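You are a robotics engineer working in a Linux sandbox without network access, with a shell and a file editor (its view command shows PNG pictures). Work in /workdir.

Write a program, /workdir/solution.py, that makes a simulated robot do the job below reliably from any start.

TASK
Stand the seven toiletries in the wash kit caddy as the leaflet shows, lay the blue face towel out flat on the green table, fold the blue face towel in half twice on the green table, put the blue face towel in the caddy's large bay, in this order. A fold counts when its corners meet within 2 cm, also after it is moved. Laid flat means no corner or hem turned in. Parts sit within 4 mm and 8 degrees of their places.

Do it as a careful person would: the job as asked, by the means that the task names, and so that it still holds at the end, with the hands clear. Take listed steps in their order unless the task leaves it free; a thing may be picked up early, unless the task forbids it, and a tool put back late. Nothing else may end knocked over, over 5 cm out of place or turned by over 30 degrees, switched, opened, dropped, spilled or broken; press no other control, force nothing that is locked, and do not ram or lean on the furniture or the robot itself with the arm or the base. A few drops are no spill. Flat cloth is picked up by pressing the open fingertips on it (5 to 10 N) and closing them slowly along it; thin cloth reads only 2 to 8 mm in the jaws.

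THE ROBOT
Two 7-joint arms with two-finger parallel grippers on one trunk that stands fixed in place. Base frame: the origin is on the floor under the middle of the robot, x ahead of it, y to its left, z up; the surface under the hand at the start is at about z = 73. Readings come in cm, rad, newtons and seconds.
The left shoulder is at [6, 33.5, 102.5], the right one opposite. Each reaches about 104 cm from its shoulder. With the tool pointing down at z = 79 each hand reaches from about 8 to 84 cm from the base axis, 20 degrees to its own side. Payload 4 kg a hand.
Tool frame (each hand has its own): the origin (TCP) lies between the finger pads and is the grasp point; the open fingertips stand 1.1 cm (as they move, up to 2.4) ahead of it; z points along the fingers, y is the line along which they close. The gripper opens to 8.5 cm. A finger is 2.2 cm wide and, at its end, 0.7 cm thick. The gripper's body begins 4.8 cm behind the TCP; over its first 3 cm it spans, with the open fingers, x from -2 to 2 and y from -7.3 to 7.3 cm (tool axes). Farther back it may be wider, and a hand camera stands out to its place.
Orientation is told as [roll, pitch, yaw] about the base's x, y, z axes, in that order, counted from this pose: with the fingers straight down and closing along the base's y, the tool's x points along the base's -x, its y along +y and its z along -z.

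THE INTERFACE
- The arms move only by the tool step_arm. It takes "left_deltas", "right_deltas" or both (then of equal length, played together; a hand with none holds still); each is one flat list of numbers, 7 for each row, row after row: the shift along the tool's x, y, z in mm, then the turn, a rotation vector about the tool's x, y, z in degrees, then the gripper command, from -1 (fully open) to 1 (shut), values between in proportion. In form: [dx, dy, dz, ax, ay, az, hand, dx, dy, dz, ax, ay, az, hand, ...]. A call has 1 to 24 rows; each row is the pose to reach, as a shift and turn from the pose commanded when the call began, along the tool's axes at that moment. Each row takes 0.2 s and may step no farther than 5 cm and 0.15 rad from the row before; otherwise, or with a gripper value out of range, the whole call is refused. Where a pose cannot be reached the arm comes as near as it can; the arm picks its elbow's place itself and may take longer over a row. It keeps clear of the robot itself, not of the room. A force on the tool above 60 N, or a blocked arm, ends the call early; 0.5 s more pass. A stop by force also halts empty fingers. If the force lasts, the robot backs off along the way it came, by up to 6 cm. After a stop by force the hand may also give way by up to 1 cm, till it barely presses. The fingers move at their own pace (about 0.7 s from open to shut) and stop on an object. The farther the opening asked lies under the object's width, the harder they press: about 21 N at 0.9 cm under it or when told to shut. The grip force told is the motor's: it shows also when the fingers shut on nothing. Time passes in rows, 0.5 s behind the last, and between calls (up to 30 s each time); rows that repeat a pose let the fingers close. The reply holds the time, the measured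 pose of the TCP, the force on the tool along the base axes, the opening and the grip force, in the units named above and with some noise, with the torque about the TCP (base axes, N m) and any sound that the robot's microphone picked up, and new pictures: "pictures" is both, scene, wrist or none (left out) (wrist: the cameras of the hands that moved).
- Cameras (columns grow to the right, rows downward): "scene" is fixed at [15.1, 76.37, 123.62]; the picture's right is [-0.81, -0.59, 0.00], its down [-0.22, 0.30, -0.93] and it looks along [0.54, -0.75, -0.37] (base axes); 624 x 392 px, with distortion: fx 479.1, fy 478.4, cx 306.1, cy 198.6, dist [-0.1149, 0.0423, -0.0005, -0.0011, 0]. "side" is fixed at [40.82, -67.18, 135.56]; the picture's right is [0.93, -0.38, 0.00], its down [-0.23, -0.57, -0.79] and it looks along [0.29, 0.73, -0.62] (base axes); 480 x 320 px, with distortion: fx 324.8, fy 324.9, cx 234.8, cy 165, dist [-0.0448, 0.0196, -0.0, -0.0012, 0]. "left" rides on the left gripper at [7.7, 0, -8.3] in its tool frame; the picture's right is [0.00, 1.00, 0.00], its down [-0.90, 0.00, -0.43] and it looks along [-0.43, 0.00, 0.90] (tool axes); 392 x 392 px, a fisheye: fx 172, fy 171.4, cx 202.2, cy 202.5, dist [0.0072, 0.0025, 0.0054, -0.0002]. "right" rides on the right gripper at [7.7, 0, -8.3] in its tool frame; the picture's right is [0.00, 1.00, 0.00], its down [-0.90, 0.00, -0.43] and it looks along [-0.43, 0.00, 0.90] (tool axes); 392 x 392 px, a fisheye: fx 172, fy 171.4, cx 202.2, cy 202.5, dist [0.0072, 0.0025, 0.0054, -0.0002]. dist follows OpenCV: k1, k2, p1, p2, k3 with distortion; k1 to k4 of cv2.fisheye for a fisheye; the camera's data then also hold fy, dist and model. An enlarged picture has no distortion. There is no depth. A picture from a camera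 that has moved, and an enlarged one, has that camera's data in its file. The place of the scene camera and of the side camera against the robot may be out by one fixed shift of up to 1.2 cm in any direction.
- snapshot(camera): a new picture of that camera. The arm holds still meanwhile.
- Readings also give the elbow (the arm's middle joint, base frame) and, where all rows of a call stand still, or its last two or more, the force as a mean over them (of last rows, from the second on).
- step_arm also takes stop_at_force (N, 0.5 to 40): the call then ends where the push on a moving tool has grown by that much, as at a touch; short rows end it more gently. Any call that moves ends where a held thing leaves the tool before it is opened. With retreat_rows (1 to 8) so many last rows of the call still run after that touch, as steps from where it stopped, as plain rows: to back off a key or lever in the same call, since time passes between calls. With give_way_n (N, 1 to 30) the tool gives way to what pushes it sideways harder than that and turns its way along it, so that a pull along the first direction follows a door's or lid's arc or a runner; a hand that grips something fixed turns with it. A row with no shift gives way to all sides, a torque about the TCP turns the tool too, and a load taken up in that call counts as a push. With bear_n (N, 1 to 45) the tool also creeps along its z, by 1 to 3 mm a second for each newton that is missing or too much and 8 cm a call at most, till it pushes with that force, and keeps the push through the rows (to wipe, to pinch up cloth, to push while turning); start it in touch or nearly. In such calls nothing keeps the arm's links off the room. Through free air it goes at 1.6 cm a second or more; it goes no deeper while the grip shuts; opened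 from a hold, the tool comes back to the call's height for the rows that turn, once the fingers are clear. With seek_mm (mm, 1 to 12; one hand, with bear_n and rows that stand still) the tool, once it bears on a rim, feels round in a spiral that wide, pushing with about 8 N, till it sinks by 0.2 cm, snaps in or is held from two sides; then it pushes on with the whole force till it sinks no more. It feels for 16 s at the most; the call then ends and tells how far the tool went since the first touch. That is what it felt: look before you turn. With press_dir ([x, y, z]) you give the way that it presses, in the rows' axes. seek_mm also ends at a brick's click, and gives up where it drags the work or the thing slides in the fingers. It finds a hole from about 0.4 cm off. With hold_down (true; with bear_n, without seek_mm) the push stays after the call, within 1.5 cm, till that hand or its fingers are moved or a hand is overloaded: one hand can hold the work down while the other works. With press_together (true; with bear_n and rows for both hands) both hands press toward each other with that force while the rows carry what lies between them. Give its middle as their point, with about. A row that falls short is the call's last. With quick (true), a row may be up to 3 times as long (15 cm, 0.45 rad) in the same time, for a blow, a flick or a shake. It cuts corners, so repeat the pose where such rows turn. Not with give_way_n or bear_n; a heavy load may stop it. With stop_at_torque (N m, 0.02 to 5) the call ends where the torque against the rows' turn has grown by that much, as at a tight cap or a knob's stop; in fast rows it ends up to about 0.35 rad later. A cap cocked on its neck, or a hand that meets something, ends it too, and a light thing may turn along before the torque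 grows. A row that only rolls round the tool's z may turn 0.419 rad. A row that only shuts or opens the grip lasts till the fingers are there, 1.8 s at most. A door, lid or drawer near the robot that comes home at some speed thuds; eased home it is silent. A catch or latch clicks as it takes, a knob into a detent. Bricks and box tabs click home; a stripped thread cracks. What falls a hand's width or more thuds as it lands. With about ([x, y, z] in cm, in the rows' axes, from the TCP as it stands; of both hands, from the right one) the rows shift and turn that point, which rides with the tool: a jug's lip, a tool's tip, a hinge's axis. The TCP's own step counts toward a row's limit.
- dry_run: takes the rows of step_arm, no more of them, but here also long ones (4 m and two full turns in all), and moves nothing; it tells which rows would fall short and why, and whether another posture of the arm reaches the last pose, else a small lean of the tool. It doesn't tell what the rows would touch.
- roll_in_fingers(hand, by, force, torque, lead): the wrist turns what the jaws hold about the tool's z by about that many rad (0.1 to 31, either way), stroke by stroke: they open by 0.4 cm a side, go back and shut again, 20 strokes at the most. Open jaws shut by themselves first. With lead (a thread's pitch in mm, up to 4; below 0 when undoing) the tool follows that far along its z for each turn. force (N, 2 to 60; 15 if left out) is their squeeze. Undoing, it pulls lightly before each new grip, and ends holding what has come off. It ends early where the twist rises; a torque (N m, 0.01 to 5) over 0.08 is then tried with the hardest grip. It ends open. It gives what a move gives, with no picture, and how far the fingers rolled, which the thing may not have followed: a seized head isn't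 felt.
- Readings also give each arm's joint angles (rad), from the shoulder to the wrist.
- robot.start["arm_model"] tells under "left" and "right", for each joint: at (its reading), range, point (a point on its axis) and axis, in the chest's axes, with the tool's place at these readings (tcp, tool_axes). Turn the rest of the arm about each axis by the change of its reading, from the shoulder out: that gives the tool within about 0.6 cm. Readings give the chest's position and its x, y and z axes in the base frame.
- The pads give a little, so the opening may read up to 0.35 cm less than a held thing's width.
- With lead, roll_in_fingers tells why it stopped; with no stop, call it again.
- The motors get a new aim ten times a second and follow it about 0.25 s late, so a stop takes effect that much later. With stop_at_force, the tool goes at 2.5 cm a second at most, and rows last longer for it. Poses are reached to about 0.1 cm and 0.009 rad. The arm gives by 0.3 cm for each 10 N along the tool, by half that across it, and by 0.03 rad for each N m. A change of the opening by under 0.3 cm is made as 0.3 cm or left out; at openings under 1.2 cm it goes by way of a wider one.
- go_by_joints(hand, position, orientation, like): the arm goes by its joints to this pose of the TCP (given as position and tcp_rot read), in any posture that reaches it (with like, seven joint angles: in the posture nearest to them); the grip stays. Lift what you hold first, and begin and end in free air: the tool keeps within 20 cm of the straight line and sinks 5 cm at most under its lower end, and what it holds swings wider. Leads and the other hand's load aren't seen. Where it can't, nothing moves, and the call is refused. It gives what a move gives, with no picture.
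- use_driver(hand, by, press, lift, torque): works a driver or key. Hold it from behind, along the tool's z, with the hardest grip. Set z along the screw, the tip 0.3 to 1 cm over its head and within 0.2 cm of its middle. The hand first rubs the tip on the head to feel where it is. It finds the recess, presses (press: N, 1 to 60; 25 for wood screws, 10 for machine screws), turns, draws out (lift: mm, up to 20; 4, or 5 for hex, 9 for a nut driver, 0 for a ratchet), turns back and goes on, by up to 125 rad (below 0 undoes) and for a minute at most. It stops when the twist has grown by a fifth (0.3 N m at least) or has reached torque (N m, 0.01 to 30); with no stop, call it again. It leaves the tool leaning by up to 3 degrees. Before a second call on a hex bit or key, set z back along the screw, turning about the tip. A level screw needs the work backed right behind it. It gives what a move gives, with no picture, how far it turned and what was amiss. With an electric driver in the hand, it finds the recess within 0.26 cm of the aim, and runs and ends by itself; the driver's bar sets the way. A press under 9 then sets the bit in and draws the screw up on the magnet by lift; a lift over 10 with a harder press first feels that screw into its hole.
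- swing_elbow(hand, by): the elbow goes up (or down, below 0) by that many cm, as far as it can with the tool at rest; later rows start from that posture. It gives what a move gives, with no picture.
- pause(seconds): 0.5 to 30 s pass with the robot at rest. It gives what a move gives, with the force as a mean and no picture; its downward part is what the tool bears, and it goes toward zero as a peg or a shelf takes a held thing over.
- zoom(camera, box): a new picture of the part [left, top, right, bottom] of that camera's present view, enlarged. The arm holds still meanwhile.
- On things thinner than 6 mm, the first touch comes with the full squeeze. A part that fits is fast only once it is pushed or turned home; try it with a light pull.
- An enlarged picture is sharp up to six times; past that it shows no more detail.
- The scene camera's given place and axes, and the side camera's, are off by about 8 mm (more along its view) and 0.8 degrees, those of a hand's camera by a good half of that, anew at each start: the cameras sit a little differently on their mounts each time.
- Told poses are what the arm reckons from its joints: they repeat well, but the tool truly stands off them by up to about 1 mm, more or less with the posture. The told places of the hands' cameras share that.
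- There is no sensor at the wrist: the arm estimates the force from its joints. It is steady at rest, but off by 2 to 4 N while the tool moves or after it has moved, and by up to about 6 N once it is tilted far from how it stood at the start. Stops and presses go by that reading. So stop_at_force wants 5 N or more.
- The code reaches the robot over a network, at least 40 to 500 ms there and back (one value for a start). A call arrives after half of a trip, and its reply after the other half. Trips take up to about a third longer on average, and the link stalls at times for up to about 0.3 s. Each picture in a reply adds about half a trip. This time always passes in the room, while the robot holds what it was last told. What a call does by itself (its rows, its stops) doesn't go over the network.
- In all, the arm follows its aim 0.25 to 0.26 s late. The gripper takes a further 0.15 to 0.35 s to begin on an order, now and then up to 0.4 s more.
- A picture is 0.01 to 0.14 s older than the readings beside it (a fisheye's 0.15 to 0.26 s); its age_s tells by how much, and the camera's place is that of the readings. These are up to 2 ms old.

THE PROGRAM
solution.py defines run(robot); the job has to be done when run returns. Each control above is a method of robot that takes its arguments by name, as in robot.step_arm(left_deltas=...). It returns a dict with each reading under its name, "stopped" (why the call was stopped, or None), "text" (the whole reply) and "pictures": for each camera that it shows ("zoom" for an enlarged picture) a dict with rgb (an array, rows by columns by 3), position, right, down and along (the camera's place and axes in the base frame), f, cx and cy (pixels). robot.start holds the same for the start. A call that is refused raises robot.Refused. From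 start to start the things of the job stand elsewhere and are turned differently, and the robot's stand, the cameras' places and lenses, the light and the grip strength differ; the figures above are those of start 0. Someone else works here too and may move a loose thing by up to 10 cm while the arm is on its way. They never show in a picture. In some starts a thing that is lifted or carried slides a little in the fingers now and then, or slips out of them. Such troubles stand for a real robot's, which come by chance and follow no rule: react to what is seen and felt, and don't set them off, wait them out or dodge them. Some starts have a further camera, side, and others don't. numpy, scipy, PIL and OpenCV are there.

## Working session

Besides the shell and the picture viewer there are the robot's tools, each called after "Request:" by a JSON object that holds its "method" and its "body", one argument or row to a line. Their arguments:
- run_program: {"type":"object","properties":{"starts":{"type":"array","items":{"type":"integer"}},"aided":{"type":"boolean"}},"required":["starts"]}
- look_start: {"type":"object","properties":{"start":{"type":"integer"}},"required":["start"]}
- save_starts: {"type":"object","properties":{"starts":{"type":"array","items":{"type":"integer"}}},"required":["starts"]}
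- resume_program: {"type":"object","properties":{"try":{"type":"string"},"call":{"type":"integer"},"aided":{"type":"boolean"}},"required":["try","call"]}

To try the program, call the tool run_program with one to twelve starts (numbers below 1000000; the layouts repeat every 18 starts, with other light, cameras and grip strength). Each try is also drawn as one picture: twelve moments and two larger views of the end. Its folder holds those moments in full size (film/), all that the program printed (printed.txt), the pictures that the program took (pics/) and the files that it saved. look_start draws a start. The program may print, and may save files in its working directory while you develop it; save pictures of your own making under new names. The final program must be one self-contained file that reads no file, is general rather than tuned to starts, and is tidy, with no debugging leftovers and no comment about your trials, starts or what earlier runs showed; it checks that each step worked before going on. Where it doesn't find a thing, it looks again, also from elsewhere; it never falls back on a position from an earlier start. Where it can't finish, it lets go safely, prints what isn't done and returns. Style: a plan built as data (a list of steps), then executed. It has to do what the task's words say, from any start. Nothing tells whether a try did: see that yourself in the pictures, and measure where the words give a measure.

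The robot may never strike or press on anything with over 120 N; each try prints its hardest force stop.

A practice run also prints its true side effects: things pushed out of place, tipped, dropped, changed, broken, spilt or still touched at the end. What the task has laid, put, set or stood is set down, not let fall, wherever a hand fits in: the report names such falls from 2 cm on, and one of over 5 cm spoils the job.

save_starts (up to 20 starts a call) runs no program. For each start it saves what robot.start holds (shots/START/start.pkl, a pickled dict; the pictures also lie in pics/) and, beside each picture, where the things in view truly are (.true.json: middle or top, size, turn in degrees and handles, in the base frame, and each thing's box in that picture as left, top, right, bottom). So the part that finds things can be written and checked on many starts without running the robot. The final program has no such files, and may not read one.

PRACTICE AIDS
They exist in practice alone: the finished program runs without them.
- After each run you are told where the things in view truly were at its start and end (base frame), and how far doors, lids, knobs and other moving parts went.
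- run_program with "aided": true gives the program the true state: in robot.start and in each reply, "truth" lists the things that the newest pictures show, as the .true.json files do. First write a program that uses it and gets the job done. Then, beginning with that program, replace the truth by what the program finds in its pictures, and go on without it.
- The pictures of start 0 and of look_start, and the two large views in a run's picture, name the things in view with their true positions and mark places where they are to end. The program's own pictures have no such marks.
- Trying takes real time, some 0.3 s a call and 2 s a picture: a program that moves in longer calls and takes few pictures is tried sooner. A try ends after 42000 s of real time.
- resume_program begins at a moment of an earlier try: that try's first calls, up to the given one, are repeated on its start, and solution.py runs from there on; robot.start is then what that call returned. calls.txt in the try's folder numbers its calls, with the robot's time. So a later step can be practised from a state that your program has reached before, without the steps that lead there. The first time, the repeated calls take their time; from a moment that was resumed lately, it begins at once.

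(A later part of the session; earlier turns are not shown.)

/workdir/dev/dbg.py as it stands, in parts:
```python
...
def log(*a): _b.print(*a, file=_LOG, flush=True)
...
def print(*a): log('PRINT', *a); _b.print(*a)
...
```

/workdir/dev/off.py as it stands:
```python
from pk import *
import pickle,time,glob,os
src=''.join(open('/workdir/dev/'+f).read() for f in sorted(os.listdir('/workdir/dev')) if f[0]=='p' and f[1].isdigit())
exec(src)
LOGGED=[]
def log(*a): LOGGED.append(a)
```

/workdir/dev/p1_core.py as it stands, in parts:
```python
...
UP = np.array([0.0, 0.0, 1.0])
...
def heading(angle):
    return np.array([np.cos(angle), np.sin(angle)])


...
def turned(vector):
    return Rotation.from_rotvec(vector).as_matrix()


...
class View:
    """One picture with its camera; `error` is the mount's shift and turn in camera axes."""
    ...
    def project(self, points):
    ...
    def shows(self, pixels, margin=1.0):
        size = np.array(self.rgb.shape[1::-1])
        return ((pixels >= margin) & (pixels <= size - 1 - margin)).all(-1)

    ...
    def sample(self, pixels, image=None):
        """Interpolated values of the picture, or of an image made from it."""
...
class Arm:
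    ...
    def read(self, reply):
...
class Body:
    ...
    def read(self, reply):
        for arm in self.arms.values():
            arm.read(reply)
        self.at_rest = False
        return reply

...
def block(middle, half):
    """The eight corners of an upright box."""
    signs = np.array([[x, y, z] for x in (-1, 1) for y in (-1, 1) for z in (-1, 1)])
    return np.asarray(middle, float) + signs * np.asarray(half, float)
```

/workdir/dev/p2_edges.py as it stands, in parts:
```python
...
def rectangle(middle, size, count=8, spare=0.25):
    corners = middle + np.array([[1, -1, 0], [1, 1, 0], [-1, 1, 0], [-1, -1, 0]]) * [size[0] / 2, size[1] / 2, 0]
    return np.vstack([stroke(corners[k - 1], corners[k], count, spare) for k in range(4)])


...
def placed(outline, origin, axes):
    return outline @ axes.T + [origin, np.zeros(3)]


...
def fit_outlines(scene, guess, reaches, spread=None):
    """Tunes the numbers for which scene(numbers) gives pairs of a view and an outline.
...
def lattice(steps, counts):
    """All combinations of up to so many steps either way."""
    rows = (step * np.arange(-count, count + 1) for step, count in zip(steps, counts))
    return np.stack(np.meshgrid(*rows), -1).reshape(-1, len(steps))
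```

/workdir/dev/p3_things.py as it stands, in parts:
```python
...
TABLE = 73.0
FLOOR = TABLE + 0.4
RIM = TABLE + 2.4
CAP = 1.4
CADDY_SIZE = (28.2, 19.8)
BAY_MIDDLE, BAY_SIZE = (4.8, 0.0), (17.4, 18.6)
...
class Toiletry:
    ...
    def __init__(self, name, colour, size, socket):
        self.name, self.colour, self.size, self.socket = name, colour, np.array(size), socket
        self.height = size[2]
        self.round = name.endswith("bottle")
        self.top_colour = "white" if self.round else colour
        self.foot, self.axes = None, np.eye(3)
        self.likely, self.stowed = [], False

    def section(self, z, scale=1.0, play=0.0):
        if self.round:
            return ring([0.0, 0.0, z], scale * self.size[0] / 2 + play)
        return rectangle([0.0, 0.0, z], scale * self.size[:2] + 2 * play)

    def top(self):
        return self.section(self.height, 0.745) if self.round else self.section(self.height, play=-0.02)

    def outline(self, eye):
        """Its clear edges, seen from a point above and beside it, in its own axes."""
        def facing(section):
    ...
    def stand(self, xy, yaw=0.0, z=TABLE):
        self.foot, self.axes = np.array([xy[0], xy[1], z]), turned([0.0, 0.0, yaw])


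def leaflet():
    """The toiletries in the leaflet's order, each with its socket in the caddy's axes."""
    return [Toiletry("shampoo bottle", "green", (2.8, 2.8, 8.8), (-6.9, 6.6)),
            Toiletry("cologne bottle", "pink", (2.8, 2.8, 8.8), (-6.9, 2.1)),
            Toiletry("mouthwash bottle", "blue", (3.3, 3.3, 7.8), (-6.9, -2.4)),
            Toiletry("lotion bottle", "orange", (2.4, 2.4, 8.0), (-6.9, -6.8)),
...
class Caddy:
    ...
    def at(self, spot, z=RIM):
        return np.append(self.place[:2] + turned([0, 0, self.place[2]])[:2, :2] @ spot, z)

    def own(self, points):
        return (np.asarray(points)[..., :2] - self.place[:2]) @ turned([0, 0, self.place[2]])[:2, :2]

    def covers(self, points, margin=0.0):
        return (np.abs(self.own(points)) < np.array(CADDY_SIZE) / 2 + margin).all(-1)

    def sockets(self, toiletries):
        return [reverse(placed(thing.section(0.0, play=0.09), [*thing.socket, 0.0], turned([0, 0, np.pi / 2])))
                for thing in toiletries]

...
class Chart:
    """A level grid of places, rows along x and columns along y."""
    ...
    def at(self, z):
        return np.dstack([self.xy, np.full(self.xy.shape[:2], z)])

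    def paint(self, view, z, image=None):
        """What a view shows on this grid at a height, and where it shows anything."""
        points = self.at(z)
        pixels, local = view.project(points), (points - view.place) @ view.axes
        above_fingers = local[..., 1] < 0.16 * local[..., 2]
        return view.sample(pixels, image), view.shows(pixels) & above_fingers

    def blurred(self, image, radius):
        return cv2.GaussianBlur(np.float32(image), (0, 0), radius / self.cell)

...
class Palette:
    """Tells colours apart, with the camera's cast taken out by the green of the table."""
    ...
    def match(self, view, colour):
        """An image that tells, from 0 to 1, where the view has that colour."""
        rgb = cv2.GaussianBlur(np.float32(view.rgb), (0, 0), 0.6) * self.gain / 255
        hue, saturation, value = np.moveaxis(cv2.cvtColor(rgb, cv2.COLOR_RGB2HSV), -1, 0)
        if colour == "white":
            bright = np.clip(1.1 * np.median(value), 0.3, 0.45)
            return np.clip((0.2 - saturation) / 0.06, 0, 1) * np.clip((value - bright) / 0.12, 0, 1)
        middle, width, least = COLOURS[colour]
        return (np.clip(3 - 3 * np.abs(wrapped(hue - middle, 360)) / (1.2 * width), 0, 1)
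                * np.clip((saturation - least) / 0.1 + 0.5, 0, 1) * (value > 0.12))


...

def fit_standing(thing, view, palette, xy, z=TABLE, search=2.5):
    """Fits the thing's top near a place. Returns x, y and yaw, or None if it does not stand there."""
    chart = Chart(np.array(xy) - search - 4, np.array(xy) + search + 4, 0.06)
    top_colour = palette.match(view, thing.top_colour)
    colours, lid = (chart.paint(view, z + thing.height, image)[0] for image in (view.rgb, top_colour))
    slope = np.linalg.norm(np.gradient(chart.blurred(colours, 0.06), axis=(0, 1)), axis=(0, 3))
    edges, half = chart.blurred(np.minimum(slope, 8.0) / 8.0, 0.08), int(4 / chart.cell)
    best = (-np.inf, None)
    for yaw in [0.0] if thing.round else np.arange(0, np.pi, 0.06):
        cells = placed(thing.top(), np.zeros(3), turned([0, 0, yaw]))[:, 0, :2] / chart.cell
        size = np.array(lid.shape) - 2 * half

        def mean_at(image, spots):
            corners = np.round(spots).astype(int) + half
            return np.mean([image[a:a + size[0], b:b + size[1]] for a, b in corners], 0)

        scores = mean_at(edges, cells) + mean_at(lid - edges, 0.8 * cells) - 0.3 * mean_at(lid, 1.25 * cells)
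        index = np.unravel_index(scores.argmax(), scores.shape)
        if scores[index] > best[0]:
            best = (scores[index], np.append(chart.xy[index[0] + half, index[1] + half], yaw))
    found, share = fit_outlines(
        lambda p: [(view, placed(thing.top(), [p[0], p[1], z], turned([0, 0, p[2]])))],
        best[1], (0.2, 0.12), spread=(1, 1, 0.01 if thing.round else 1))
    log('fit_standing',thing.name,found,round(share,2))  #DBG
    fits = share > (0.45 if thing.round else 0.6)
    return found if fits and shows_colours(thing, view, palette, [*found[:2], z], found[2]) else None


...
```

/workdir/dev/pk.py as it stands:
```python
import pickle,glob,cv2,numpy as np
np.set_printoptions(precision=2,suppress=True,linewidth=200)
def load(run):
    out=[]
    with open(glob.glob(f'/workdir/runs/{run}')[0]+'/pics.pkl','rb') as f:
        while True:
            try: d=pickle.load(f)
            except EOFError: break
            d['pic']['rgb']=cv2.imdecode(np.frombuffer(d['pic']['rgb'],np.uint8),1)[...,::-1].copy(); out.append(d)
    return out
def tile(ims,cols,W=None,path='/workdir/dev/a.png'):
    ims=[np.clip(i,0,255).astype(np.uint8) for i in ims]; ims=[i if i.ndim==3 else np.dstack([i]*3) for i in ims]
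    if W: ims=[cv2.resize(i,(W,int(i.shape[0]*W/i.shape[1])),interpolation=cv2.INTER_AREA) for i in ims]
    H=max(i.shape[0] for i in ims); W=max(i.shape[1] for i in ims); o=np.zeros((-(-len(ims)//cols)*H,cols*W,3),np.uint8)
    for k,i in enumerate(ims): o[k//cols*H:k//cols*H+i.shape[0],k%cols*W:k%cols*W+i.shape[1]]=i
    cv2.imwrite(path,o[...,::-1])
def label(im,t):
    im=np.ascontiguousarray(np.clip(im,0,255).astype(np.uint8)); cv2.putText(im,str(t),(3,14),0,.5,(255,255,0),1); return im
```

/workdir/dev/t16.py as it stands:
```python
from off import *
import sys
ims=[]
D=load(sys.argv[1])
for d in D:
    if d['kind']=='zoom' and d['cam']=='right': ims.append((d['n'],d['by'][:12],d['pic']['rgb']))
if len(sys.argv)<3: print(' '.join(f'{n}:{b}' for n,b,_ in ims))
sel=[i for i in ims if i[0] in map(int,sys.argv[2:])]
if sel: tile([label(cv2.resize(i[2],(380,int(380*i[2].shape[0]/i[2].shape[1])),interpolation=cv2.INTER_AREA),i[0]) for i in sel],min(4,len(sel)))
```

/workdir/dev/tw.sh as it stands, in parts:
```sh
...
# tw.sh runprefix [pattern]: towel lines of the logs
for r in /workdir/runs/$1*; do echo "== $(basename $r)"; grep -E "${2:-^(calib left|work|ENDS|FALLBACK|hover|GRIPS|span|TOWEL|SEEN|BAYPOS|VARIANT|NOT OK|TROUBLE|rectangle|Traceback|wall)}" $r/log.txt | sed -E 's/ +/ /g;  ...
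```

View /workdir/dev/a.png

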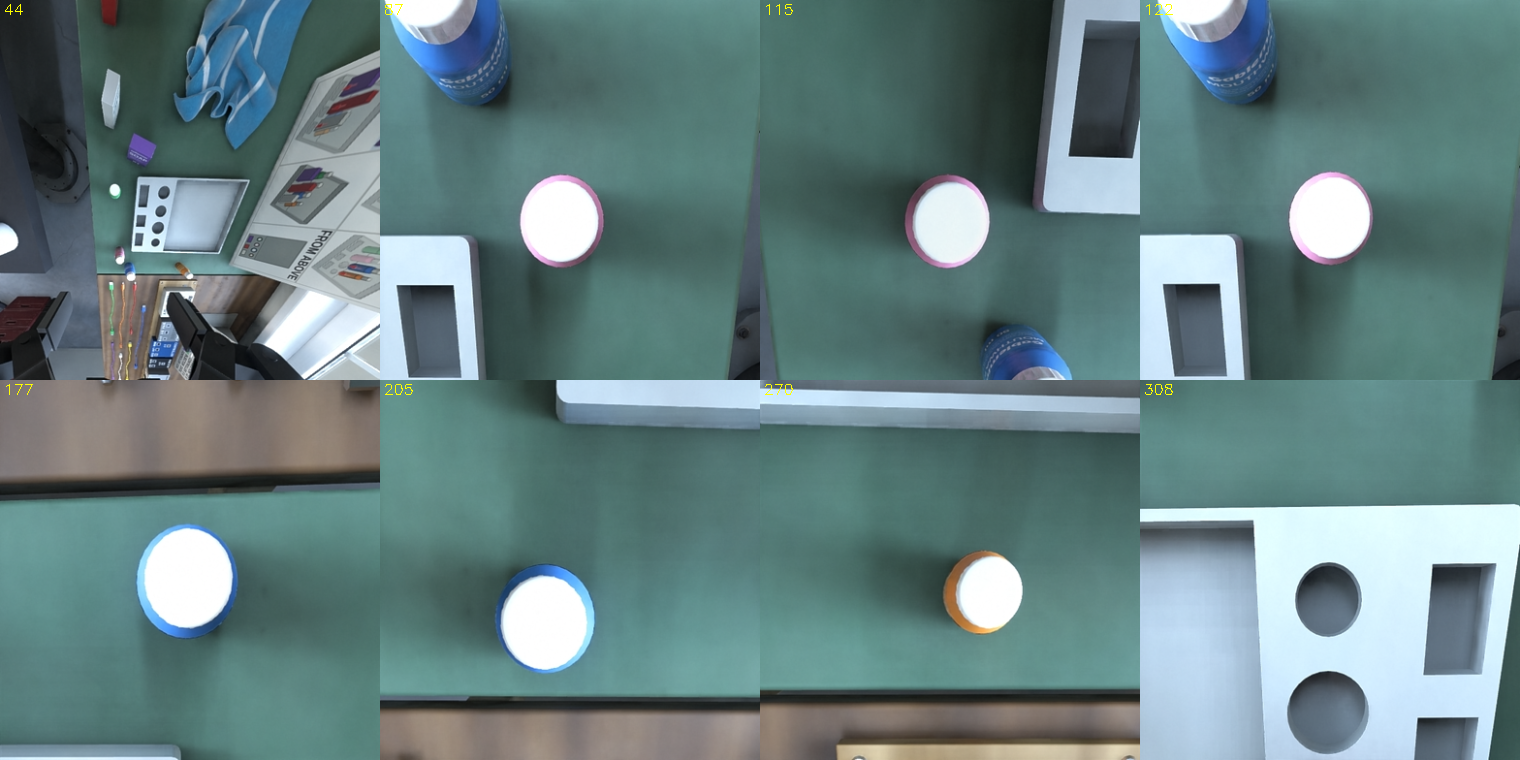

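```bash
cd /workdir/dev && cat > t17.py <<'EOF'
import pickle,glob,numpy as np
np.set_printoptions(precision=1,suppress=True)
for r in sorted(glob.glob('/workdir/runs/0*')):
    if int(r.split('/')[-1][:3])<8: continue
    try: f=open(r+'/pics.pkl','rb')
    except: continue
    last={}; out=[]
    while True:
        try: d=pickle.load(f)
        except Exception: break
        for n,t in d['truth'].items():
            c=t.get('centre')
            if c is None: continue
            c=np.array(c)
            if n in last and np.linalg.norm(c[:2]-last[n][:2])>0.8 and abs(c[2]-last[n][2])<0.15:
                rd=d['read']; far=min(np.linalg.norm(np.array(rd[h+'_position'])-c) for h in('left','right'))
                if 'towel' in n and d['n']>45 and any(k in d['by'] for k in('see_towel','towel_log','corner_b','put_in')) and 'find_towel' not in d['by']: pass
                elif far>7: out.append(f"{n[:9]}#{d['n']} {d['by'][6:20]} {last[n]}->{c}")
            last[n]=c
    if out: print(r[-12:],out)
EOF
python3 t17.py | cut -c1-330; python3 t16.py 013_start198 | tr ' ' '\n' | sed -n 17,32p | tr '\n' ' '; python3 t16.py 013_start203 | tr ' ' '\n' | awk -F: '$1>265&&$1<345' | tr '\n' ' '
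```

```text
s/008_start7 ['wash kit #222 look<view_from [ 80.5 -19.   86.3]->[ 81.3 -18.7  86.3]']
010_start126 ['green plu#26 calibrate<matc [ 45.2 -42.1  73.6]->[ 45.2 -68.8  73.6]', 'green plu#41 survey<find_to [ 45.2 -68.8  73.6]->[ 45.2 -42.1  73.6]']
010_start127 ['shampoo b#360 watch_from<see [46.8 -3.9 74.4]->[49.1 -5.5 74.4]']
011_start157 ['cologne b#92  [ 35.9 -27.2  77.4]->[ 36.7 -26.2  77.4]']
012_start180 ['green plu#26 calibrate<matc [ 45.2 -42.1  73.6]->[ 45.2 -68.8  73.6]']
012_start186 ['wash kit #72 watch_from<see [ 89.5 -28.8  86.3]->[ 88.3 -31.5  86.3]']
012_start187 ['wash kit #169 peek<pinch1<ca [ 53.3 -22.   74.2]->[ 53.2 -22.8  74.2]', 'wash kit #240 peek<pinch1<ca [ 53.2 -22.8  74.2]->[ 53.1 -23.6  74.2]']
013_start198 ['green plu#26 calibrate<matc [ 45.2 -42.1  73.6]->[ 45.2 -68.8  73.6]', 'green plu#41 survey<find_to [ 45.2 -68.8  73.6]->[ 45.2 -42.1  73.6]']
85:_note<look_d 88:_note<pick 92:_note<pictur 95:_note 100:_note<look_d 106:_note<survey 109:_note<survey 112:_note<survey 115:_note<look_d 119:_note<survey 122:_note<survey 125:_note<survey 128:_note<look_d 132:_note<survey 135:_note<survey 138:_note<survey 268:_note<pictur 271:_note 276:_note<look_d 280:_note<survey 283:_note<survey 286:_note<survey 289:_note<look_d 292:_note<look_d 295:_note<look_d 299:_note<survey 302:_note<survey 305:_note<survey 308:_note<look_d 314:_note<look_d 315:_note 319:_note<look_d 324:_note 329:_note<find_t 336:_note<watch_ 341:_note<still_ 
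```

```bash
cd /workdir/dev && cat > t18.py <<'EOF'
from off import *
ims=[]
for r,ns in (('013_start198',(95,106,109,115)),('013_start203',(271,283,308,324))):
    for d in load(r):
        if d['n'] in ns and d['kind']=='zoom': ims.append(label(cv2.resize(d['pic']['rgb'],(380,380*d['pic']['rgb'].shape[0]//d['pic']['rgb'].shape[1]),interpolation=cv2.INTER_AREA),d['n']))
k=0
for d in load('013_start201'):
    if d['by'].startswith('_note<picture<__init') and d['n']>170: ims.append(label(cv2.resize(d['pic']['rgb'],(380,380*d['pic']['rgb'].shape[0]//d['pic']['rgb'].shape[1]),interpolation=cv2.INTER_AREA)[:420],d['n']))
tile(ims,4)
EOF
python3 t18.py
```

```text
(no output)
```

View /workdir/dev/a.png

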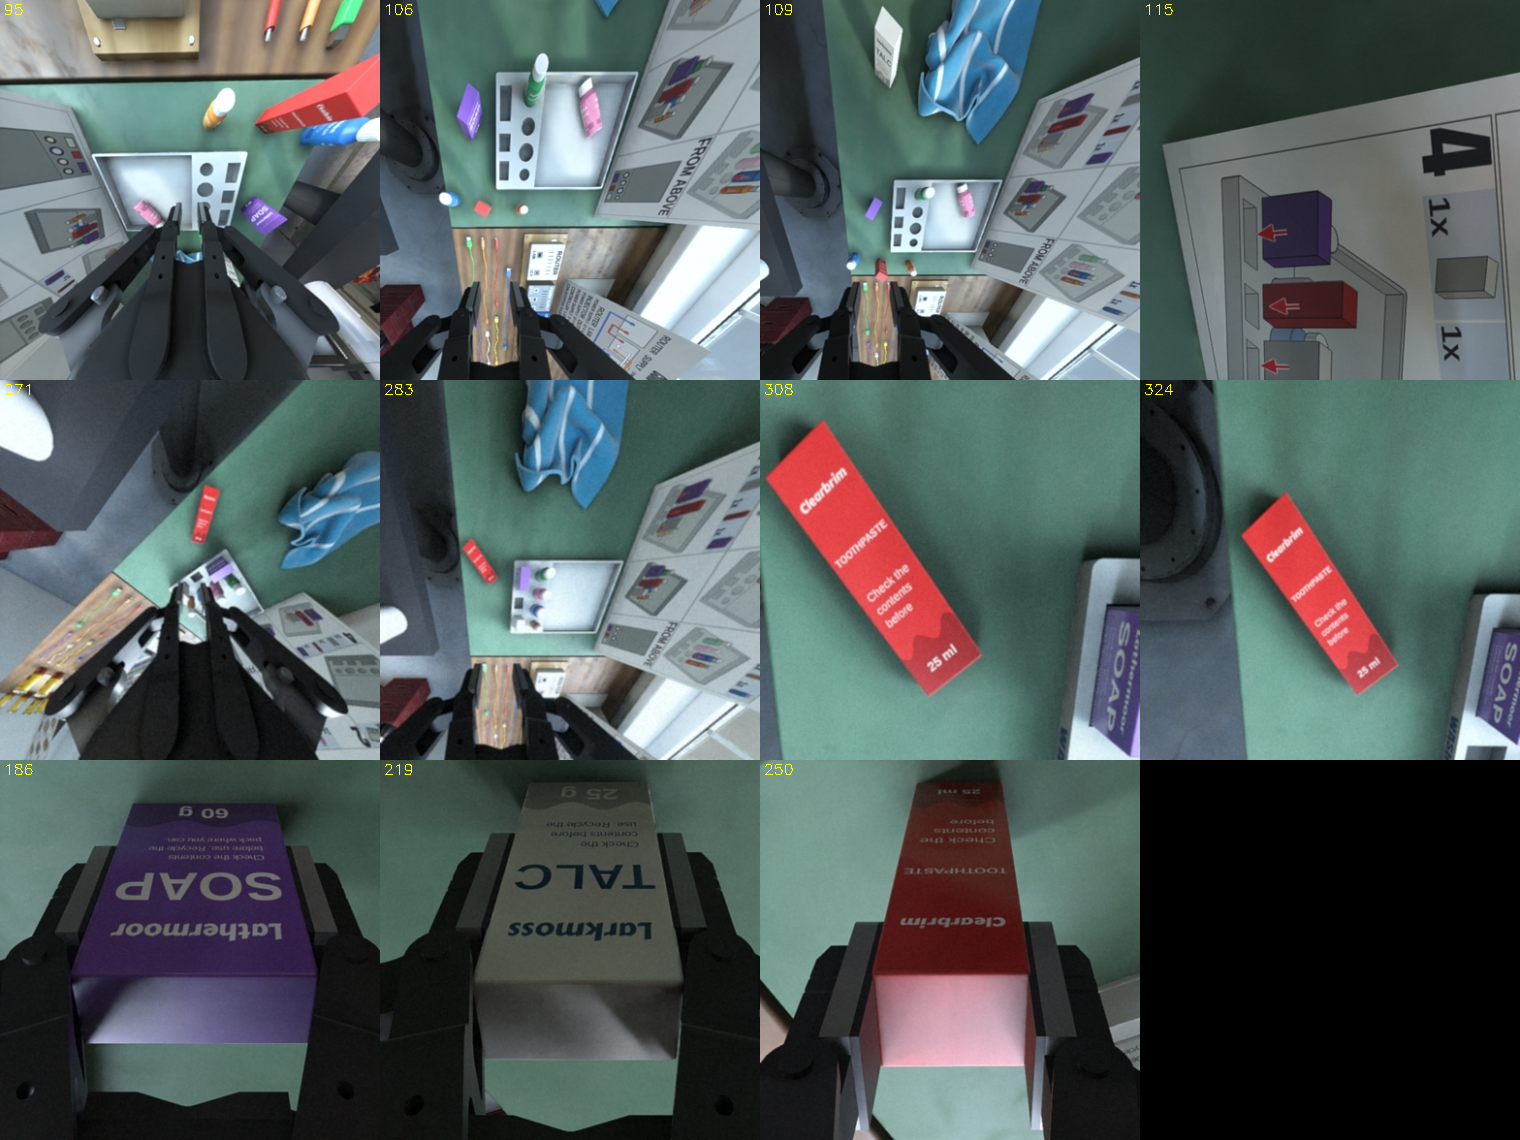

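```bash
cd /workdir
for s in 198 199 200 201 202 203 204 206 207 208 209; do echo $s $(grep -h 'work place' runs/013_start$s/log.txt) $(grep -h -m1 -E '^span' runs/013_start$s/log.txt | cut -c1-10) $(grep -h 'let_go<lay_out' runs/013_start$s/log.txt | head -1 | sed -E 's/ q\[[^]]*\]//g; s/F\[[^]]*\]//g; s/ +/ /g' | cut -c30-150); done; grep -h pairs runs/013_start209/log.txt | sed 's/np.float64//g; s/array//g' | cut -c1-200; sed -n '616,625p' runs/013_start209/log.txt | sed -E 's/ +/ /g' | cut -c1-260; cd dev; cat > t19.py <<'EOF'
from off import *
import sys
ims=[]
for r in sys.argv[1].split(','):
    k=0
    for d in load(r):
        if 'watch_from' in d['by'] and d['cam']=='right':
            v=View(d['pic'],d['err'][d['cam']]); t=d['truth'].get('blue face towel')
            if not .6<t['lies_open']<float(sys.argv[2]): continue
            k+=1
            if k>1: continue
            c=np.array(t['own_corners']); m=c[:,:2].mean(0); R=24
            ch=Chart(m-R,m+R,R/200); im=ch.paint(v,73.4)[0].astype(np.uint8).copy()
            for i,p in enumerate(c):
                q=((p[:2]-ch.low)/ch.cell)[::-1].astype(int); cv2.circle(im,tuple(map(int,q)),4,[(255,0,0),(255,255,0),(0,0,0),(255,0,255)][i],2)
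            ims.append(label(im[::-1,::-1],f"{r[-3:]} #{d['n']}"))
tile(ims,4,360)
EOF
python3 t19.py 013_start203,013_start206,013_start208,013_start209 0.95
```

```text
198 work place [66.25 12.62] span 21.89 <attempt L[77.36 25.57 76.24][ -1 9 -180] w2.16 g0 R[76.94 -0.35 75.95][ -4 18 179] w2.24 g0
199 work place [49.75 4.32] span 22.52 <attempt L[60.82 16.73 76.15][ 0 8 180] w2.24 g0 R[60.78 -8.16 76.12][ 0 8 -180] w2.2 g0
200 work place [55.5 13.79] span 22.47 <attempt L[66.6 26.35 76.2 ][ 0 9 -180] w2.2 g0 R[66.59 1.28 76.08][ 0 8 180] w2.2 g0
201 work place [56.75 1.01] span 22.42 <attempt L[67.87 13.67 76.25][ -1 9 -180] w2.16 g0 R[ 67.81 -11.43 76.16][ 0 8 -180] w2.16 g0
202 work place [60.75 4.66] span 22.73 <attempt L[71.88 17.17 76.23][ 0 9 -180] w2.16 g0 R[71.89 -7.8 76.27][ 0 9 180] w2.21 g0
203 work place [55.75 3. ] span 21.99 <attempt L[66.73 15.82 76.03][ -1 9 -180] w2.21 g0 R[66.85 -9.87 76.07][ 1 8 -180] w2.16 g0
204 work place [60.75 -1.49] span 22.47 <attempt L[71.94 11.07 76.23][ 0 9 -180] w2.24 g0 R[ 71.83 -14.3 76.17][ 0 9 180] w2.15 g0
206 work place [56.75 3.83] span 22.6 <attempt L[67.72 16.36 76.04][ -1 8 -180] w2.16 g0 R[67.68 -8.84 76.09][ 0 8 180] w2.24 g0
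207 work place [57. 14.75] span 22.15 <attempt L[68.04 27.27 76.17][ -1 9 -180] w2.2 g0 R[68.21 1.92 76.12][ 1 8 180] w2.24 g0
208 work place [50.75 13.42] span 19.36 <attempt L[61.73 24.25 76.04][ 0 9 -180] w2.24 g0 R[61.85 2.56 76.12][ 0 8 180] w2.24 g0
209 work place [62.5 -0.07] span 19.08 <attempt L[73.52 10.62 76.14][ 0 8 180] w2.23 g1 R[ 73.57 -11.1 76.22][ 0 8 -180] w2.2 g0
pairs [((7.09), ([ 72.69,  12.06,  70.79, -11.83])), ((5.71), ([72.69, 12.06, 53.55, -4.61])), ((4.3), ([72.69, 12.06, 54.04, -3.29]))]
pairs [((6.92), ([74.34, 17.28, 78.54, -8.71])), ((6.58), ([ 54.03,  14.57,  49.95, -11.27])), ((5.54), ([76.54, 14.59, 78.54, -8.71]))]
pairs [((6.84), ([74.37, 17.22, 78.47, -8.86])), ((6.8), ([ 53.96,  14.61,  49.78, -11.25])), ((5.65), ([76.55, 14.44, 78.47, -8.86]))]
#502 748s step go<press_on<pinch<lay_out<attempt L[74.11 15.43 84.99][ -1 -6 -65] F[ 1 -2 3] w4.23 g0 q[ 0.1 1.1 -0.3 0.6 0.2 1.4 -2.3]
#503 753s step go<press_on<pinch<lay_out<attempt R[77.37 -8.5 84.88][-12 -47 101] F[-1 0 -2] w4.29 g0 q[-0.1 1.3 -0.3 0.7 -0.6 1.2 -1.3]
#505 754s zoom still_there<press_on<pinch<lay_out<attempt
hover left 0.9501 1.0
#506 754s zoom still_there<press_on<pinch<lay_out<attempt
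hover right 0.9669900970291088 0.9997
#507 756s step press_on<pinch<lay_out<attempt L[74.01 15.37 78.68][ -3 -6 -65] F[ 1 -2 1] w4.23 g0 q[ 0.1 1.2 -0.3 0.6 0.2 1.3 -2.3] R[77.28 -8.56 80.2 ][ 0 -45 96] F[ 0 1 -2] w4.29 g0 q[ 0. 1.5 -0.2 0.1 -0.6 1.6 -1.5]
#508 757s step press_on<pinch<lay_out<attempt L[74.05 15.34 78.77][ -3 -5 -65] F[ 1 -1 2] w4.23 g0 q[ 0.1 1.2 -0.3 0.6 0.2 1.3 -2.3] R[77.17 -8.58 79.86][ 0 -46 95] F[ 1 1 -2] w4.29 g0 q[ 0. 1.6 -0.2 0.1 -0.6 1.6 -1.5]
TROUBLE a hand did not reach its place
#509 758s step rise<attempt L[74.01 15.4 89.92][ 4 -3 -65] F[ 2 -1 1] w4.23 g0 q[ 0.2 1.1 -0.3 0.6 0.2 1.4 -2.3]
```

View /workdir/dev/a.png

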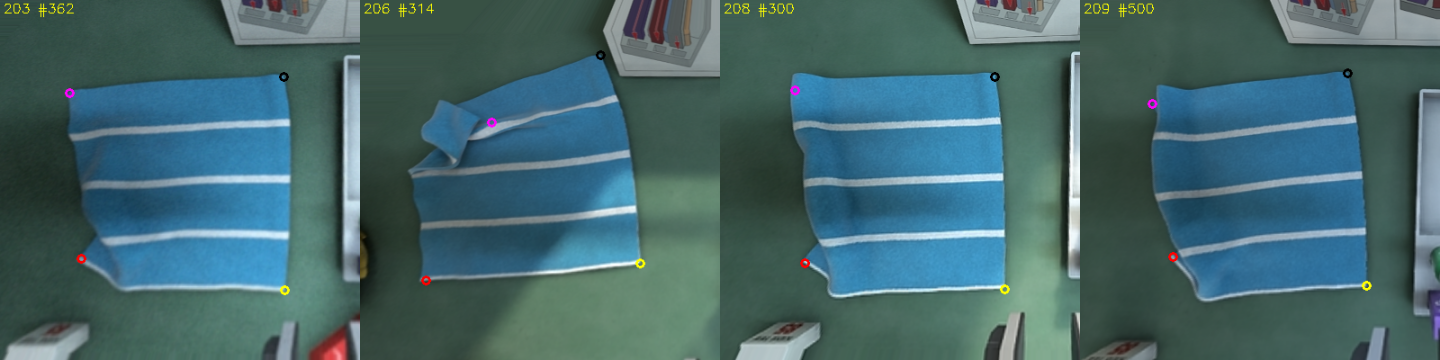

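```bash
cd /workdir && cat > dev/t20.py <<'EOF'
import sys,glob,re,numpy as np
np.set_printoptions(precision=1,suppress=True)
def nums(s): return np.array([float(x) for x in re.findall(r'-?\d+\.?\d*',s)])
for r in sorted(glob.glob('/workdir/runs/013*')):
    st=0
    for l in open(r+'/log.txt'):
        if l.startswith('TOWEL') and 'fold_away' in l and 'hang' not in l:
            m=re.search(r'c2 \[(.*?)\] d0 \[(.*?)\] d1 \[(.*?)\] d3 \[(.*?)\]',l); c2,d0,d1,d3=[nums(m[i]) for i in (1,2,3,4)]; st=1
            a=np.arctan2(d3[1],d3[0])-np.pi/2; R=np.array([[np.cos(a),np.sin(a)],[-np.sin(a),np.cos(a)]])
        elif st==1 and l.startswith('SEEN'):
            S=nums(l)[:8].reshape(4,2); print(r[-3:],'c0',R@(d0-d3)[:2],'seen3',R@(S[3]-d3[:2]),'seen0',R@(S[0]-d3[:2]),'seen2',R@S[2],'seen1',R@S[1],end=' '); st=2
        elif st==2 and 'take_up' in l:
            p=nums(re.search(r'L\[(.*?)\]',l)[1]); e=nums(re.search(r'\]\[(.*?)\]',l)[1]); print('tcp',R@(p-c2-d3)[:2],e); st=3
EOF
python3 dev/t20.py
```

```text
198 c0 [ 0.1 -0.7] seen3 [-0.1  0.1] seen0 [-14.2  -0.2] seen2 [ 0.5 -1.6] seen1 [-13.9  -1.2] tcp [-4.5 -3.1] [  10.    0. -171.]
199 c0 [ 1.1 -1.3] seen3 [ 1.5 -1.2] seen0 [-13.3   0.4] seen2 [-1.2 -1.6] seen1 [-14.9  -0.2] tcp [-3.3 -3.8] [ 10.   0. 175.]
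200 c0 [ 0.9 -1.3] seen3 [0.  0.2] seen0 [-13.7   0.2] seen2 [-1.  -1.7] seen1 [-14.8  -0.3] tcp [-4.6 -2.9] [ 10.   0. 175.]
201 c0 [ 0.5 -0.8] seen3 [ 0.8 -0.8] seen0 [-14.2   0. ] seen2 [ 0.  -1.1] seen1 [-14.4  -0.5] tcp [-3.8 -3.7] [ 10.   0. 174.]
202 c0 [ 0.3 -0.7] seen3 [0.2 0.1] seen0 [-14.3  -0. ] seen2 [ 0.2 -1.3] seen1 [-14.3  -1.1] tcp [-4.3 -3. ] [  10.    0. -175.]
203 c0 [ 0.4 -1.4] seen3 [0.2 0.1] seen0 [-14.   -0.1] seen2 [-0.5 -0.8] seen1 [-14.5  -0.4] tcp [-4.5 -3. ] [ 10.   0. 179.]
204 c0 [ 0.6 -0.8] seen3 [ 0.9 -0.9] seen0 [-13.9   0. ] seen2 [-0.1 -1. ] seen1 [-14.5  -0.7] tcp [-3.7 -3.6] [  9.   2. 173.]
206 c0 [ 1.  -0.9] seen3 [ 1.3 -0.8] seen0 [-13.7   0.2] seen2 [ 0.1 -1.2] seen1 [-14.4  -0.6] tcp [-3.3 -3.5] [ 10.   1. 179.]
207 c0 [ 0.9 -1.3] seen3 [ 1.4 -1.3] seen0 [-13.6   0.2] seen2 [-0.2 -1.3] seen1 [-14.5  -0. ] tcp [-3.3 -3.9] [ 10.   0. 175.]
208 c0 [ 1.2 -1.2] seen3 [ 1.6 -1.2] seen0 [-13.3  -0. ] seen2 [ 0.4 -1.2] seen1 [-14.3  -0.3] tcp [-3.  -3.8] [ 10.   0. 176.]
```

```bash
cd /workdir/dev && python3 - <<'EOF'
import re
def sub(path, old, new, count=1):
    s=open(path).read(); assert s.count(old)>=1,(path,old[:60]); open(path,'w').write(s.replace(old,new,count))
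P='p3_things.py'
sub(P,'''        self.foot, self.axes = None, np.eye(3)
        self.likely, self.stowed = [], False
''','''        self.foot, self.axes = None, np.eye(3)
        self.likely, self.stowed = [], False

    def is_lying(self):
        return self.axes[2, 2] < 0.5

    def middle(self):
        return self.foot + self.axes[:, 2] * self.height / 2

    def level_side(self):
        """Which of its own x and y lies level, when it has fallen over."""
        return int(np.abs(self.axes[2, :2]).argmin())
''')
sub(P,'''        self.foot, self.axes = np.array([xy[0], xy[1], z]), turned([0.0, 0.0, yaw])
''','''        self.foot, self.axes = np.array([xy[0], xy[1], z]), turned([0.0, 0.0, yaw])

    def lying_at(self, xy, yaw, z, side):
        """Its foot and axes when it lies at a place with its top toward yaw."""
        along = np.append(heading(yaw), 0.0)
        axes = np.column_stack([UP, np.cross(along, UP), along] if side else [np.cross(UP, along), UP, along])
        return np.append(xy, z + self.size[1 - side] / 2) - along * self.height / 2, axes
''')
sub(P,'''    def sockets(self, toiletries):''','''    def in_bay(self, points, margin=0.0):
        return (np.abs(self.own(points) - BAY_MIDDLE) < np.array(BAY_SIZE) / 2 + margin).all(-1)

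    def ground(self, xy):
        """The height of what a thing would rest on there."""
        return FLOOR if self.in_bay(xy) else RIM if self.covers(xy) else TABLE

    def hull(self):
        """Points all over its deck and the tops of its walls."""
        spots = lattice(np.array(CADDY_SIZE) / 96, (48, 48))
        spots = spots[(np.abs(spots - BAY_MIDDLE) > np.array(BAY_SIZE) / 2 - 0.1).any(1)]
        return np.array([self.at(spot) for spot in spots[::3]])

    def sockets(self, toiletries):''')
sub(P,'''        rgb = cv2.GaussianBlur(np.float32(view.rgb), (0, 0), 0.6) * self.gain / 255
''','''        rgb = cv2.GaussianBlur(np.float32(view.rgb), (0, 0), 0.6)
        burnt_out = np.clip((rgb.min(2, keepdims=True) - 215) / 30, 0, 1)
        rgb = rgb * (self.gain + burnt_out * (1 - self.gain)) / 255
''')
s=open(P).read()
a=s.index('def fit_standing('); b=s.index('    found, share = fit_outlines(\n        lambda p: [(view, placed(thing.top(), [p[0]')
s=s[:a]+'''def colour_scores(thing, views, chart, palette):
    """For each place, how much the views agree that the thing's colour lies there."""
    colours, seen = zip(*(chart.paint(view, TABLE + 1.8, palette.match(view, thing.colour)) for view in views))
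    return chart.blurred(np.sum(np.multiply(colours, seen), 0) / np.maximum(np.sum(seen, 0), 1.5), 1.0)


def edges_in(chart, view, z, width):
    """From 0 to 1, where on a chart a view shows steps of colour."""
    colours = chart.blurred(chart.paint(view, z)[0], chart.cell)
    slope = np.linalg.norm(np.gradient(colours, axis=(0, 1)), axis=(0, 3))
    return chart.blurred(np.minimum(slope, 8.0) / 8.0, width)


def best_placing(chart, border, yaws, rate):
    """Tries all places and yaws of a figure. rate(mean) scores them by mean(image, the figure's points).

    Returns the best x, y and yaw, and all that `rate` gives there; its first item is the score.
    """
    half, best = int(border / chart.cell), None
    rows, columns = np.array(chart.xy.shape[:2]) - 2 * half
    for yaw in yaws:
        def mean(image, points):
            cells = np.round(points[:, :2] @ turned([0, 0, yaw])[:2, :2].T / chart.cell).astype(int) + half
            return np.mean([image[a:a + rows, b:b + columns] for a, b in cells], 0)

        rated = np.array(rate(mean))
        row, column = np.unravel_index(rated[0].argmax(), (rows, columns))
        if best is None or rated[0, row, column] > best[1][0]:
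            best = np.append(chart.xy[row + half, column + half], yaw), rated[:, row, column]
    return best


def fit_lying(thing, view, palette, xy, z, search):
    """Fits the thing, fallen over, near a place. Returns its foot and axes, or None."""
    chart, fits = Chart(xy - search - 6.5, xy + search + 6.5, 0.12), []
    for side in (0,) if thing.round else (0, 1):
        top = z + (thing.size[0] / 2 if thing.round else thing.size[1 - side])
        edges, colour = edges_in(chart, view, top, 0.14), chart.paint(view, top, palette.match(view, thing.colour))[0]
        length = thing.height - CAP * thing.round
        middle = np.array([(length - thing.height) / 2, 0.0, 0.0])
        border = rectangle(middle, (length, thing.size[side]), 7, 0.4)[:, 0]
        outer = rectangle(middle, (length + 1.1, thing.size[side] + 1.1), 6)[:, 0]

        def rate(mean):
            sides = [mean(edges, points) for points in np.split(border, 4)]
            inside = mean(colour, middle + (border - middle) * [0.8, 0.6, 0.0])
            contrast = np.min(sides, 0) if thing.colour == "white" else inside - mean(colour, outer)
            return np.mean(sides, 0) + inside + contrast, np.mean(sides, 0), inside, contrast

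        found, rated = best_placing(chart, 6.5, np.arange(0, np.pi, 0.05), rate)
        log('fit_lying',thing.name,side,found,rated)  #DBG
        if (rated[1:] > [0.4, 0.4, 0.33]).all():
            fits.append((rated[0], found, side))
    if not fits:
        return None
    _, (*xy, yaw), side = max(fits, key=lambda fit: fit[0])
    xy = xy - heading(yaw) * CAP / 2 * thing.round
    ways = [thing.lying_at(xy + heading(way) * CAP / 2 * thing.round, way, z, side) for way in (yaw, yaw + np.pi)]
    return max(ways, key=lambda way: right_way_round(thing, view, palette, *way))


def right_way_round(thing, view, palette, foot, axes):
    """How much a view shows a bottle's white cap, or the dark band at a box's foot, where the pose has it."""
    def median(image, low, high):
        if thing.round:
            across, face = [0.2 * thing.size[0], 0, 0], [0, 0.37 * thing.size[0], 0]
        else:
            across, face = [0.42 * thing.size[0], 0, 0], [0, np.sign((view.place - foot) @ axes[:, 1]) * thing.size[1] / 2, 0]
        points = [face + np.multiply(across, share) + z * UP
                  for share in np.linspace(-1, 1, 9) for z in np.linspace(low, high, 5)]
        return np.median(view.sample(view.project(np.array(points) @ axes.T + foot), image))

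    light = np.log(np.float32(view.rgb).min(2) + 10)
    if thing.round:
        log('cap',median(light, thing.height - 1.1, thing.height - 0.3))  #DBG
        return median(light, thing.height - 1.1, thing.height - 0.3)
    light = np.log(np.float32(view.rgb).max(2) + 10)
    log('band',median(light, 2.1, 2.9) - median(light, 0.25, 0.9))  #DBG
    return median(light, 2.1, 2.9) - median(light, 0.25, 0.9)


def fit_standing(thing, view, palette, xy, z=TABLE, search=2.5):
    """Fits the thing's top near a place. Returns x, y and yaw, or None if it does not stand there."""
    chart = Chart(np.array(xy) - search - 4, np.array(xy) + search + 4, 0.06)
    edges, rim = edges_in(chart, view, z + thing.height, 0.08), thing.top()[:, 0]
    lid = chart.paint(view, z + thing.height, palette.match(view, thing.top_colour))[0]
    rough, _ = best_placing(chart, 4.0, [0.0] if thing.round else np.arange(0, np.pi, 0.06),
                            lambda mean: [mean(edges, rim) + mean(lid - edges, 0.8 * rim) - 0.3 * mean(lid, 1.25 * rim)])
'''+s[b:].replace('best[1], (0.2, 0.12)','rough, (0.2, 0.12)')
s=s.replace('''    _, (*xy, yaw), side = max(fits, key=lambda fit: fit[0])
    xy = xy - heading(yaw) * CAP / 2 * thing.round
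''','''    _, (*xy, yaw), side = max(fits, key=lambda fit: fit[0])
''').replace('''        length = thing.height - CAP * thing.round
        middle = np.array([(length - thing.height) / 2, 0.0, 0.0])
        border = rectangle(middle, (length, thing.size[side]), 7, 0.4)[:, 0]
        outer = rectangle(middle, (length + 1.1, thing.size[side] + 1.1), 6)[:, 0]
''','''        size = np.array([thing.height - CAP * thing.round, thing.size[side]])
        border, outer = (rectangle(np.zeros(3), size + more, 7, 0.4)[:, 0] for more in (0.0, 1.1))
''').replace("mean(colour, middle + (border - middle) * [0.8, 0.6, 0.0])","mean(colour, border * [0.8, 0.6, 0.0])").replace("right_way_round(thing, view, palette, *way)","right_way_round(thing, view, *way)").replace("def right_way_round(thing, view, palette, foot, axes)","def right_way_round(thing, view, foot, axes)")
open(P,'w').write(s)
EOF
cat > t21.py <<'EOF'
from off import *
import off
def pal(D):
    return Palette()
for r,name,ns in (('013_start198','cologne bottle',(106,109,112,119,122)),('013_start203','toothpaste box',(283,308,314,324)),('010_start127','shampoo bottle',None),('013_start209','mouthwash bottle',(177,205))):
    D=load(r); th=[t for t in leaflet() if t.name==name][0]; k=0
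    for d in D:
        t=d['truth'].get(name)
        if d['kind']!='zoom' or d['cam']!='right' or t is None or (ns and d['n'] not in ns): continue
        c=np.array(t['centre']); v=View(d['pic'],d['err']['right'])
        if not ns and (c[2]>75.5 or not v.shows(v.project(block(c,[4,4,0]))).all() or k>3): continue
        k+=1; LOGGED.clear(); t0=time.time()
        f=fit_lying(th,v,Palette(),c[:2]+[2,-1],73.4 if '198' in r else 73.0,6.0)
        print(r[-3:],d['n'],'cam',v.place-c,round(time.time()-t0,1),[(l[3:] if len(l)>2 else round(float(l[1]),2)) for l in LOGGED], None if f is None else (f[0]+f[1][:,2]*th.height/2-c,f[1][:,2]))
print(t.keys())
EOF
python3 t21.py 2>&1 | sed 's/array//g' | cut -c1-260
```

```text
198 106 cam [-20.54 -18.9   39.07] 0.1 [(([ 75.24, -12.66,   2.15]), ([2.98, 0.99, 1.  , 1.  ], dtype=float32)), 5.55, 5.15] (([ 0.16, -0.07,  0.1 ]), ([-0.55,  0.84,  0.  ]))
198 109 cam [-25.16  -1.04  39.03] 0.1 [(([ 75.24, -12.9 ,   2.1 ]), ([2.91, 0.96, 0.98, 0.98], dtype=float32)), 5.52, 5.23] (([ 0.19, -0.3 ,  0.1 ]), ([-0.5 ,  0.86,  0.  ]))
198 112 cam [-23.21  19.04  39.11] 0.1 [(([ 75.48, -13.14,   2.05]), ([2.33, 0.94, 0.69, 0.69], dtype=float32)), 5.37, 5.31] (([ 0.46, -0.52,  0.1 ]), ([-0.46,  0.89,  0.  ]))
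198 119 cam [-20.61  -9.75  39.09] 0.2 [(([ 75.12, -12.78,   2.2 ]), ([2.92, 0.96, 0.98, 0.98], dtype=float32)), 5.58, 5.26] (([ 0.01, -0.21,  0.1 ]), ([-0.59,  0.81,  0.  ]))
198 122 cam [-20.55   7.92  39.04] 0.2 [(([ 75.24, -12.9 ,   2.05]), ([2.47, 0.94, 0.77, 0.77], dtype=float32)), 5.56, 5.33] (([ 0.22, -0.28,  0.1 ]), ([-0.46,  0.89,  0.  ]))
203 283 cam [ 3.52 -5.17 39.48] 0.3 [(([ 35.2, -17.4,   2.2]), ([2.98, 0.98, 1.  , 1.  ], dtype=float32)), (([ 35.2 , -17.4 ,   2.25]), ([2.92, 0.96, 0.99, 0.97], dtype=float32)), 0.15, 0.13] (([-0.3,  0.3,  0. ]), ([-0.59,  0.81,  0.  ]))
203 308 cam [ 1.84 -0.53 26.  ] 0.3 [(([ 35.32, -17.52,   2.2 ]), ([2.94, 0.94, 1.  , 1.  ], dtype=float32)), (([ 35.32, -17.4 ,   2.2 ]), ([2.87, 0.87, 1.  , 1.  ], dtype=float32)), 0.19, 0.02] (([-0.18,  0.18,  0.  ]), ([-0.59,  0.81,  0.  ]))
203 314 cam [ 1.32 -0.75 26.05] 0.3 [(([ 35.32, -17.52,   2.2 ]), ([2.93, 0.96, 0.99, 0.99], dtype=float32)), (([ 35.32, -17.4 ,   2.25]), ([2.87, 0.88, 1.  , 1.  ], dtype=float32)), 0.18, 0.02] (([-0.18,  0.18,  0.  ]), ([-0.59,  0.81,  0.  ]))
203 324 cam [-0.41  0.31 23.6 ] 0.3 [(([ 35.32, -17.52,   2.2 ]), ([2.94, 0.96, 0.99, 0.99], dtype=float32)), (([ 35.2, -17.4,   2.2]), ([2.89, 0.89, 1.  , 1.  ], dtype=float32)), 0.17, 0.05] (([-0.18,  0.18,  0.  ]), ([-0.59,  0.81,  0.  ]))
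127 70 cam [ -5.98 -12.76  18.05] 0.2 [(([45.66, -5.64,  0.9 ]), ([2.01, 0.83, 0.64, 0.54], dtype=float32)), 4.43, 4.42] (([-0.7 , -1.19,  0.  ]), ([0.62, 0.78, 0.  ]))
127 84 cam [ -7.04 -17.79  39.09] 0.2 [(([46.14, -4.8 ,  1.  ]), ([2.43, 0.86, 0.81, 0.77], dtype=float32)), 5.36, 4.11] (([-0.28, -0.31,  0.  ]), ([0.54, 0.84, 0.  ]))
127 87 cam [-5.01  2.33 39.09] 0.2 [(([45.78, -4.2 ,  0.95]), ([2.66, 0.9 , 0.9 , 0.86], dtype=float32)), 5.3, 4.48] (([-0.61,  0.27,  0.  ]), ([0.58, 0.81, 0.  ]))
127 90 cam [ 0.51 -1.24 24.18] 0.1 [(([46.38, -4.68,  0.95]), ([2.89, 0.91, 0.99, 0.99], dtype=float32)), 5.4, 4.53] (([-0.01, -0.21,  0.  ]), ([0.58, 0.81, 0.  ]))
209 177 cam [ 0.24  0.64 21.06] 0.1 [(([ 46.78, -44.6 ,   2.15]), ([1.39, 0.7 , 0.35, 0.35], dtype=float32))] None
209 205 cam [ 0.25  0.55 21.16] 0.1 [(([ 46.78, -44.6 ,   2.05]), ([1.39, 0.69, 0.35, 0.35], dtype=float32))] None
dict_keys(['name', 'centre', 'size', 'yaw', 'tilt', 'foot_top_z'])
```

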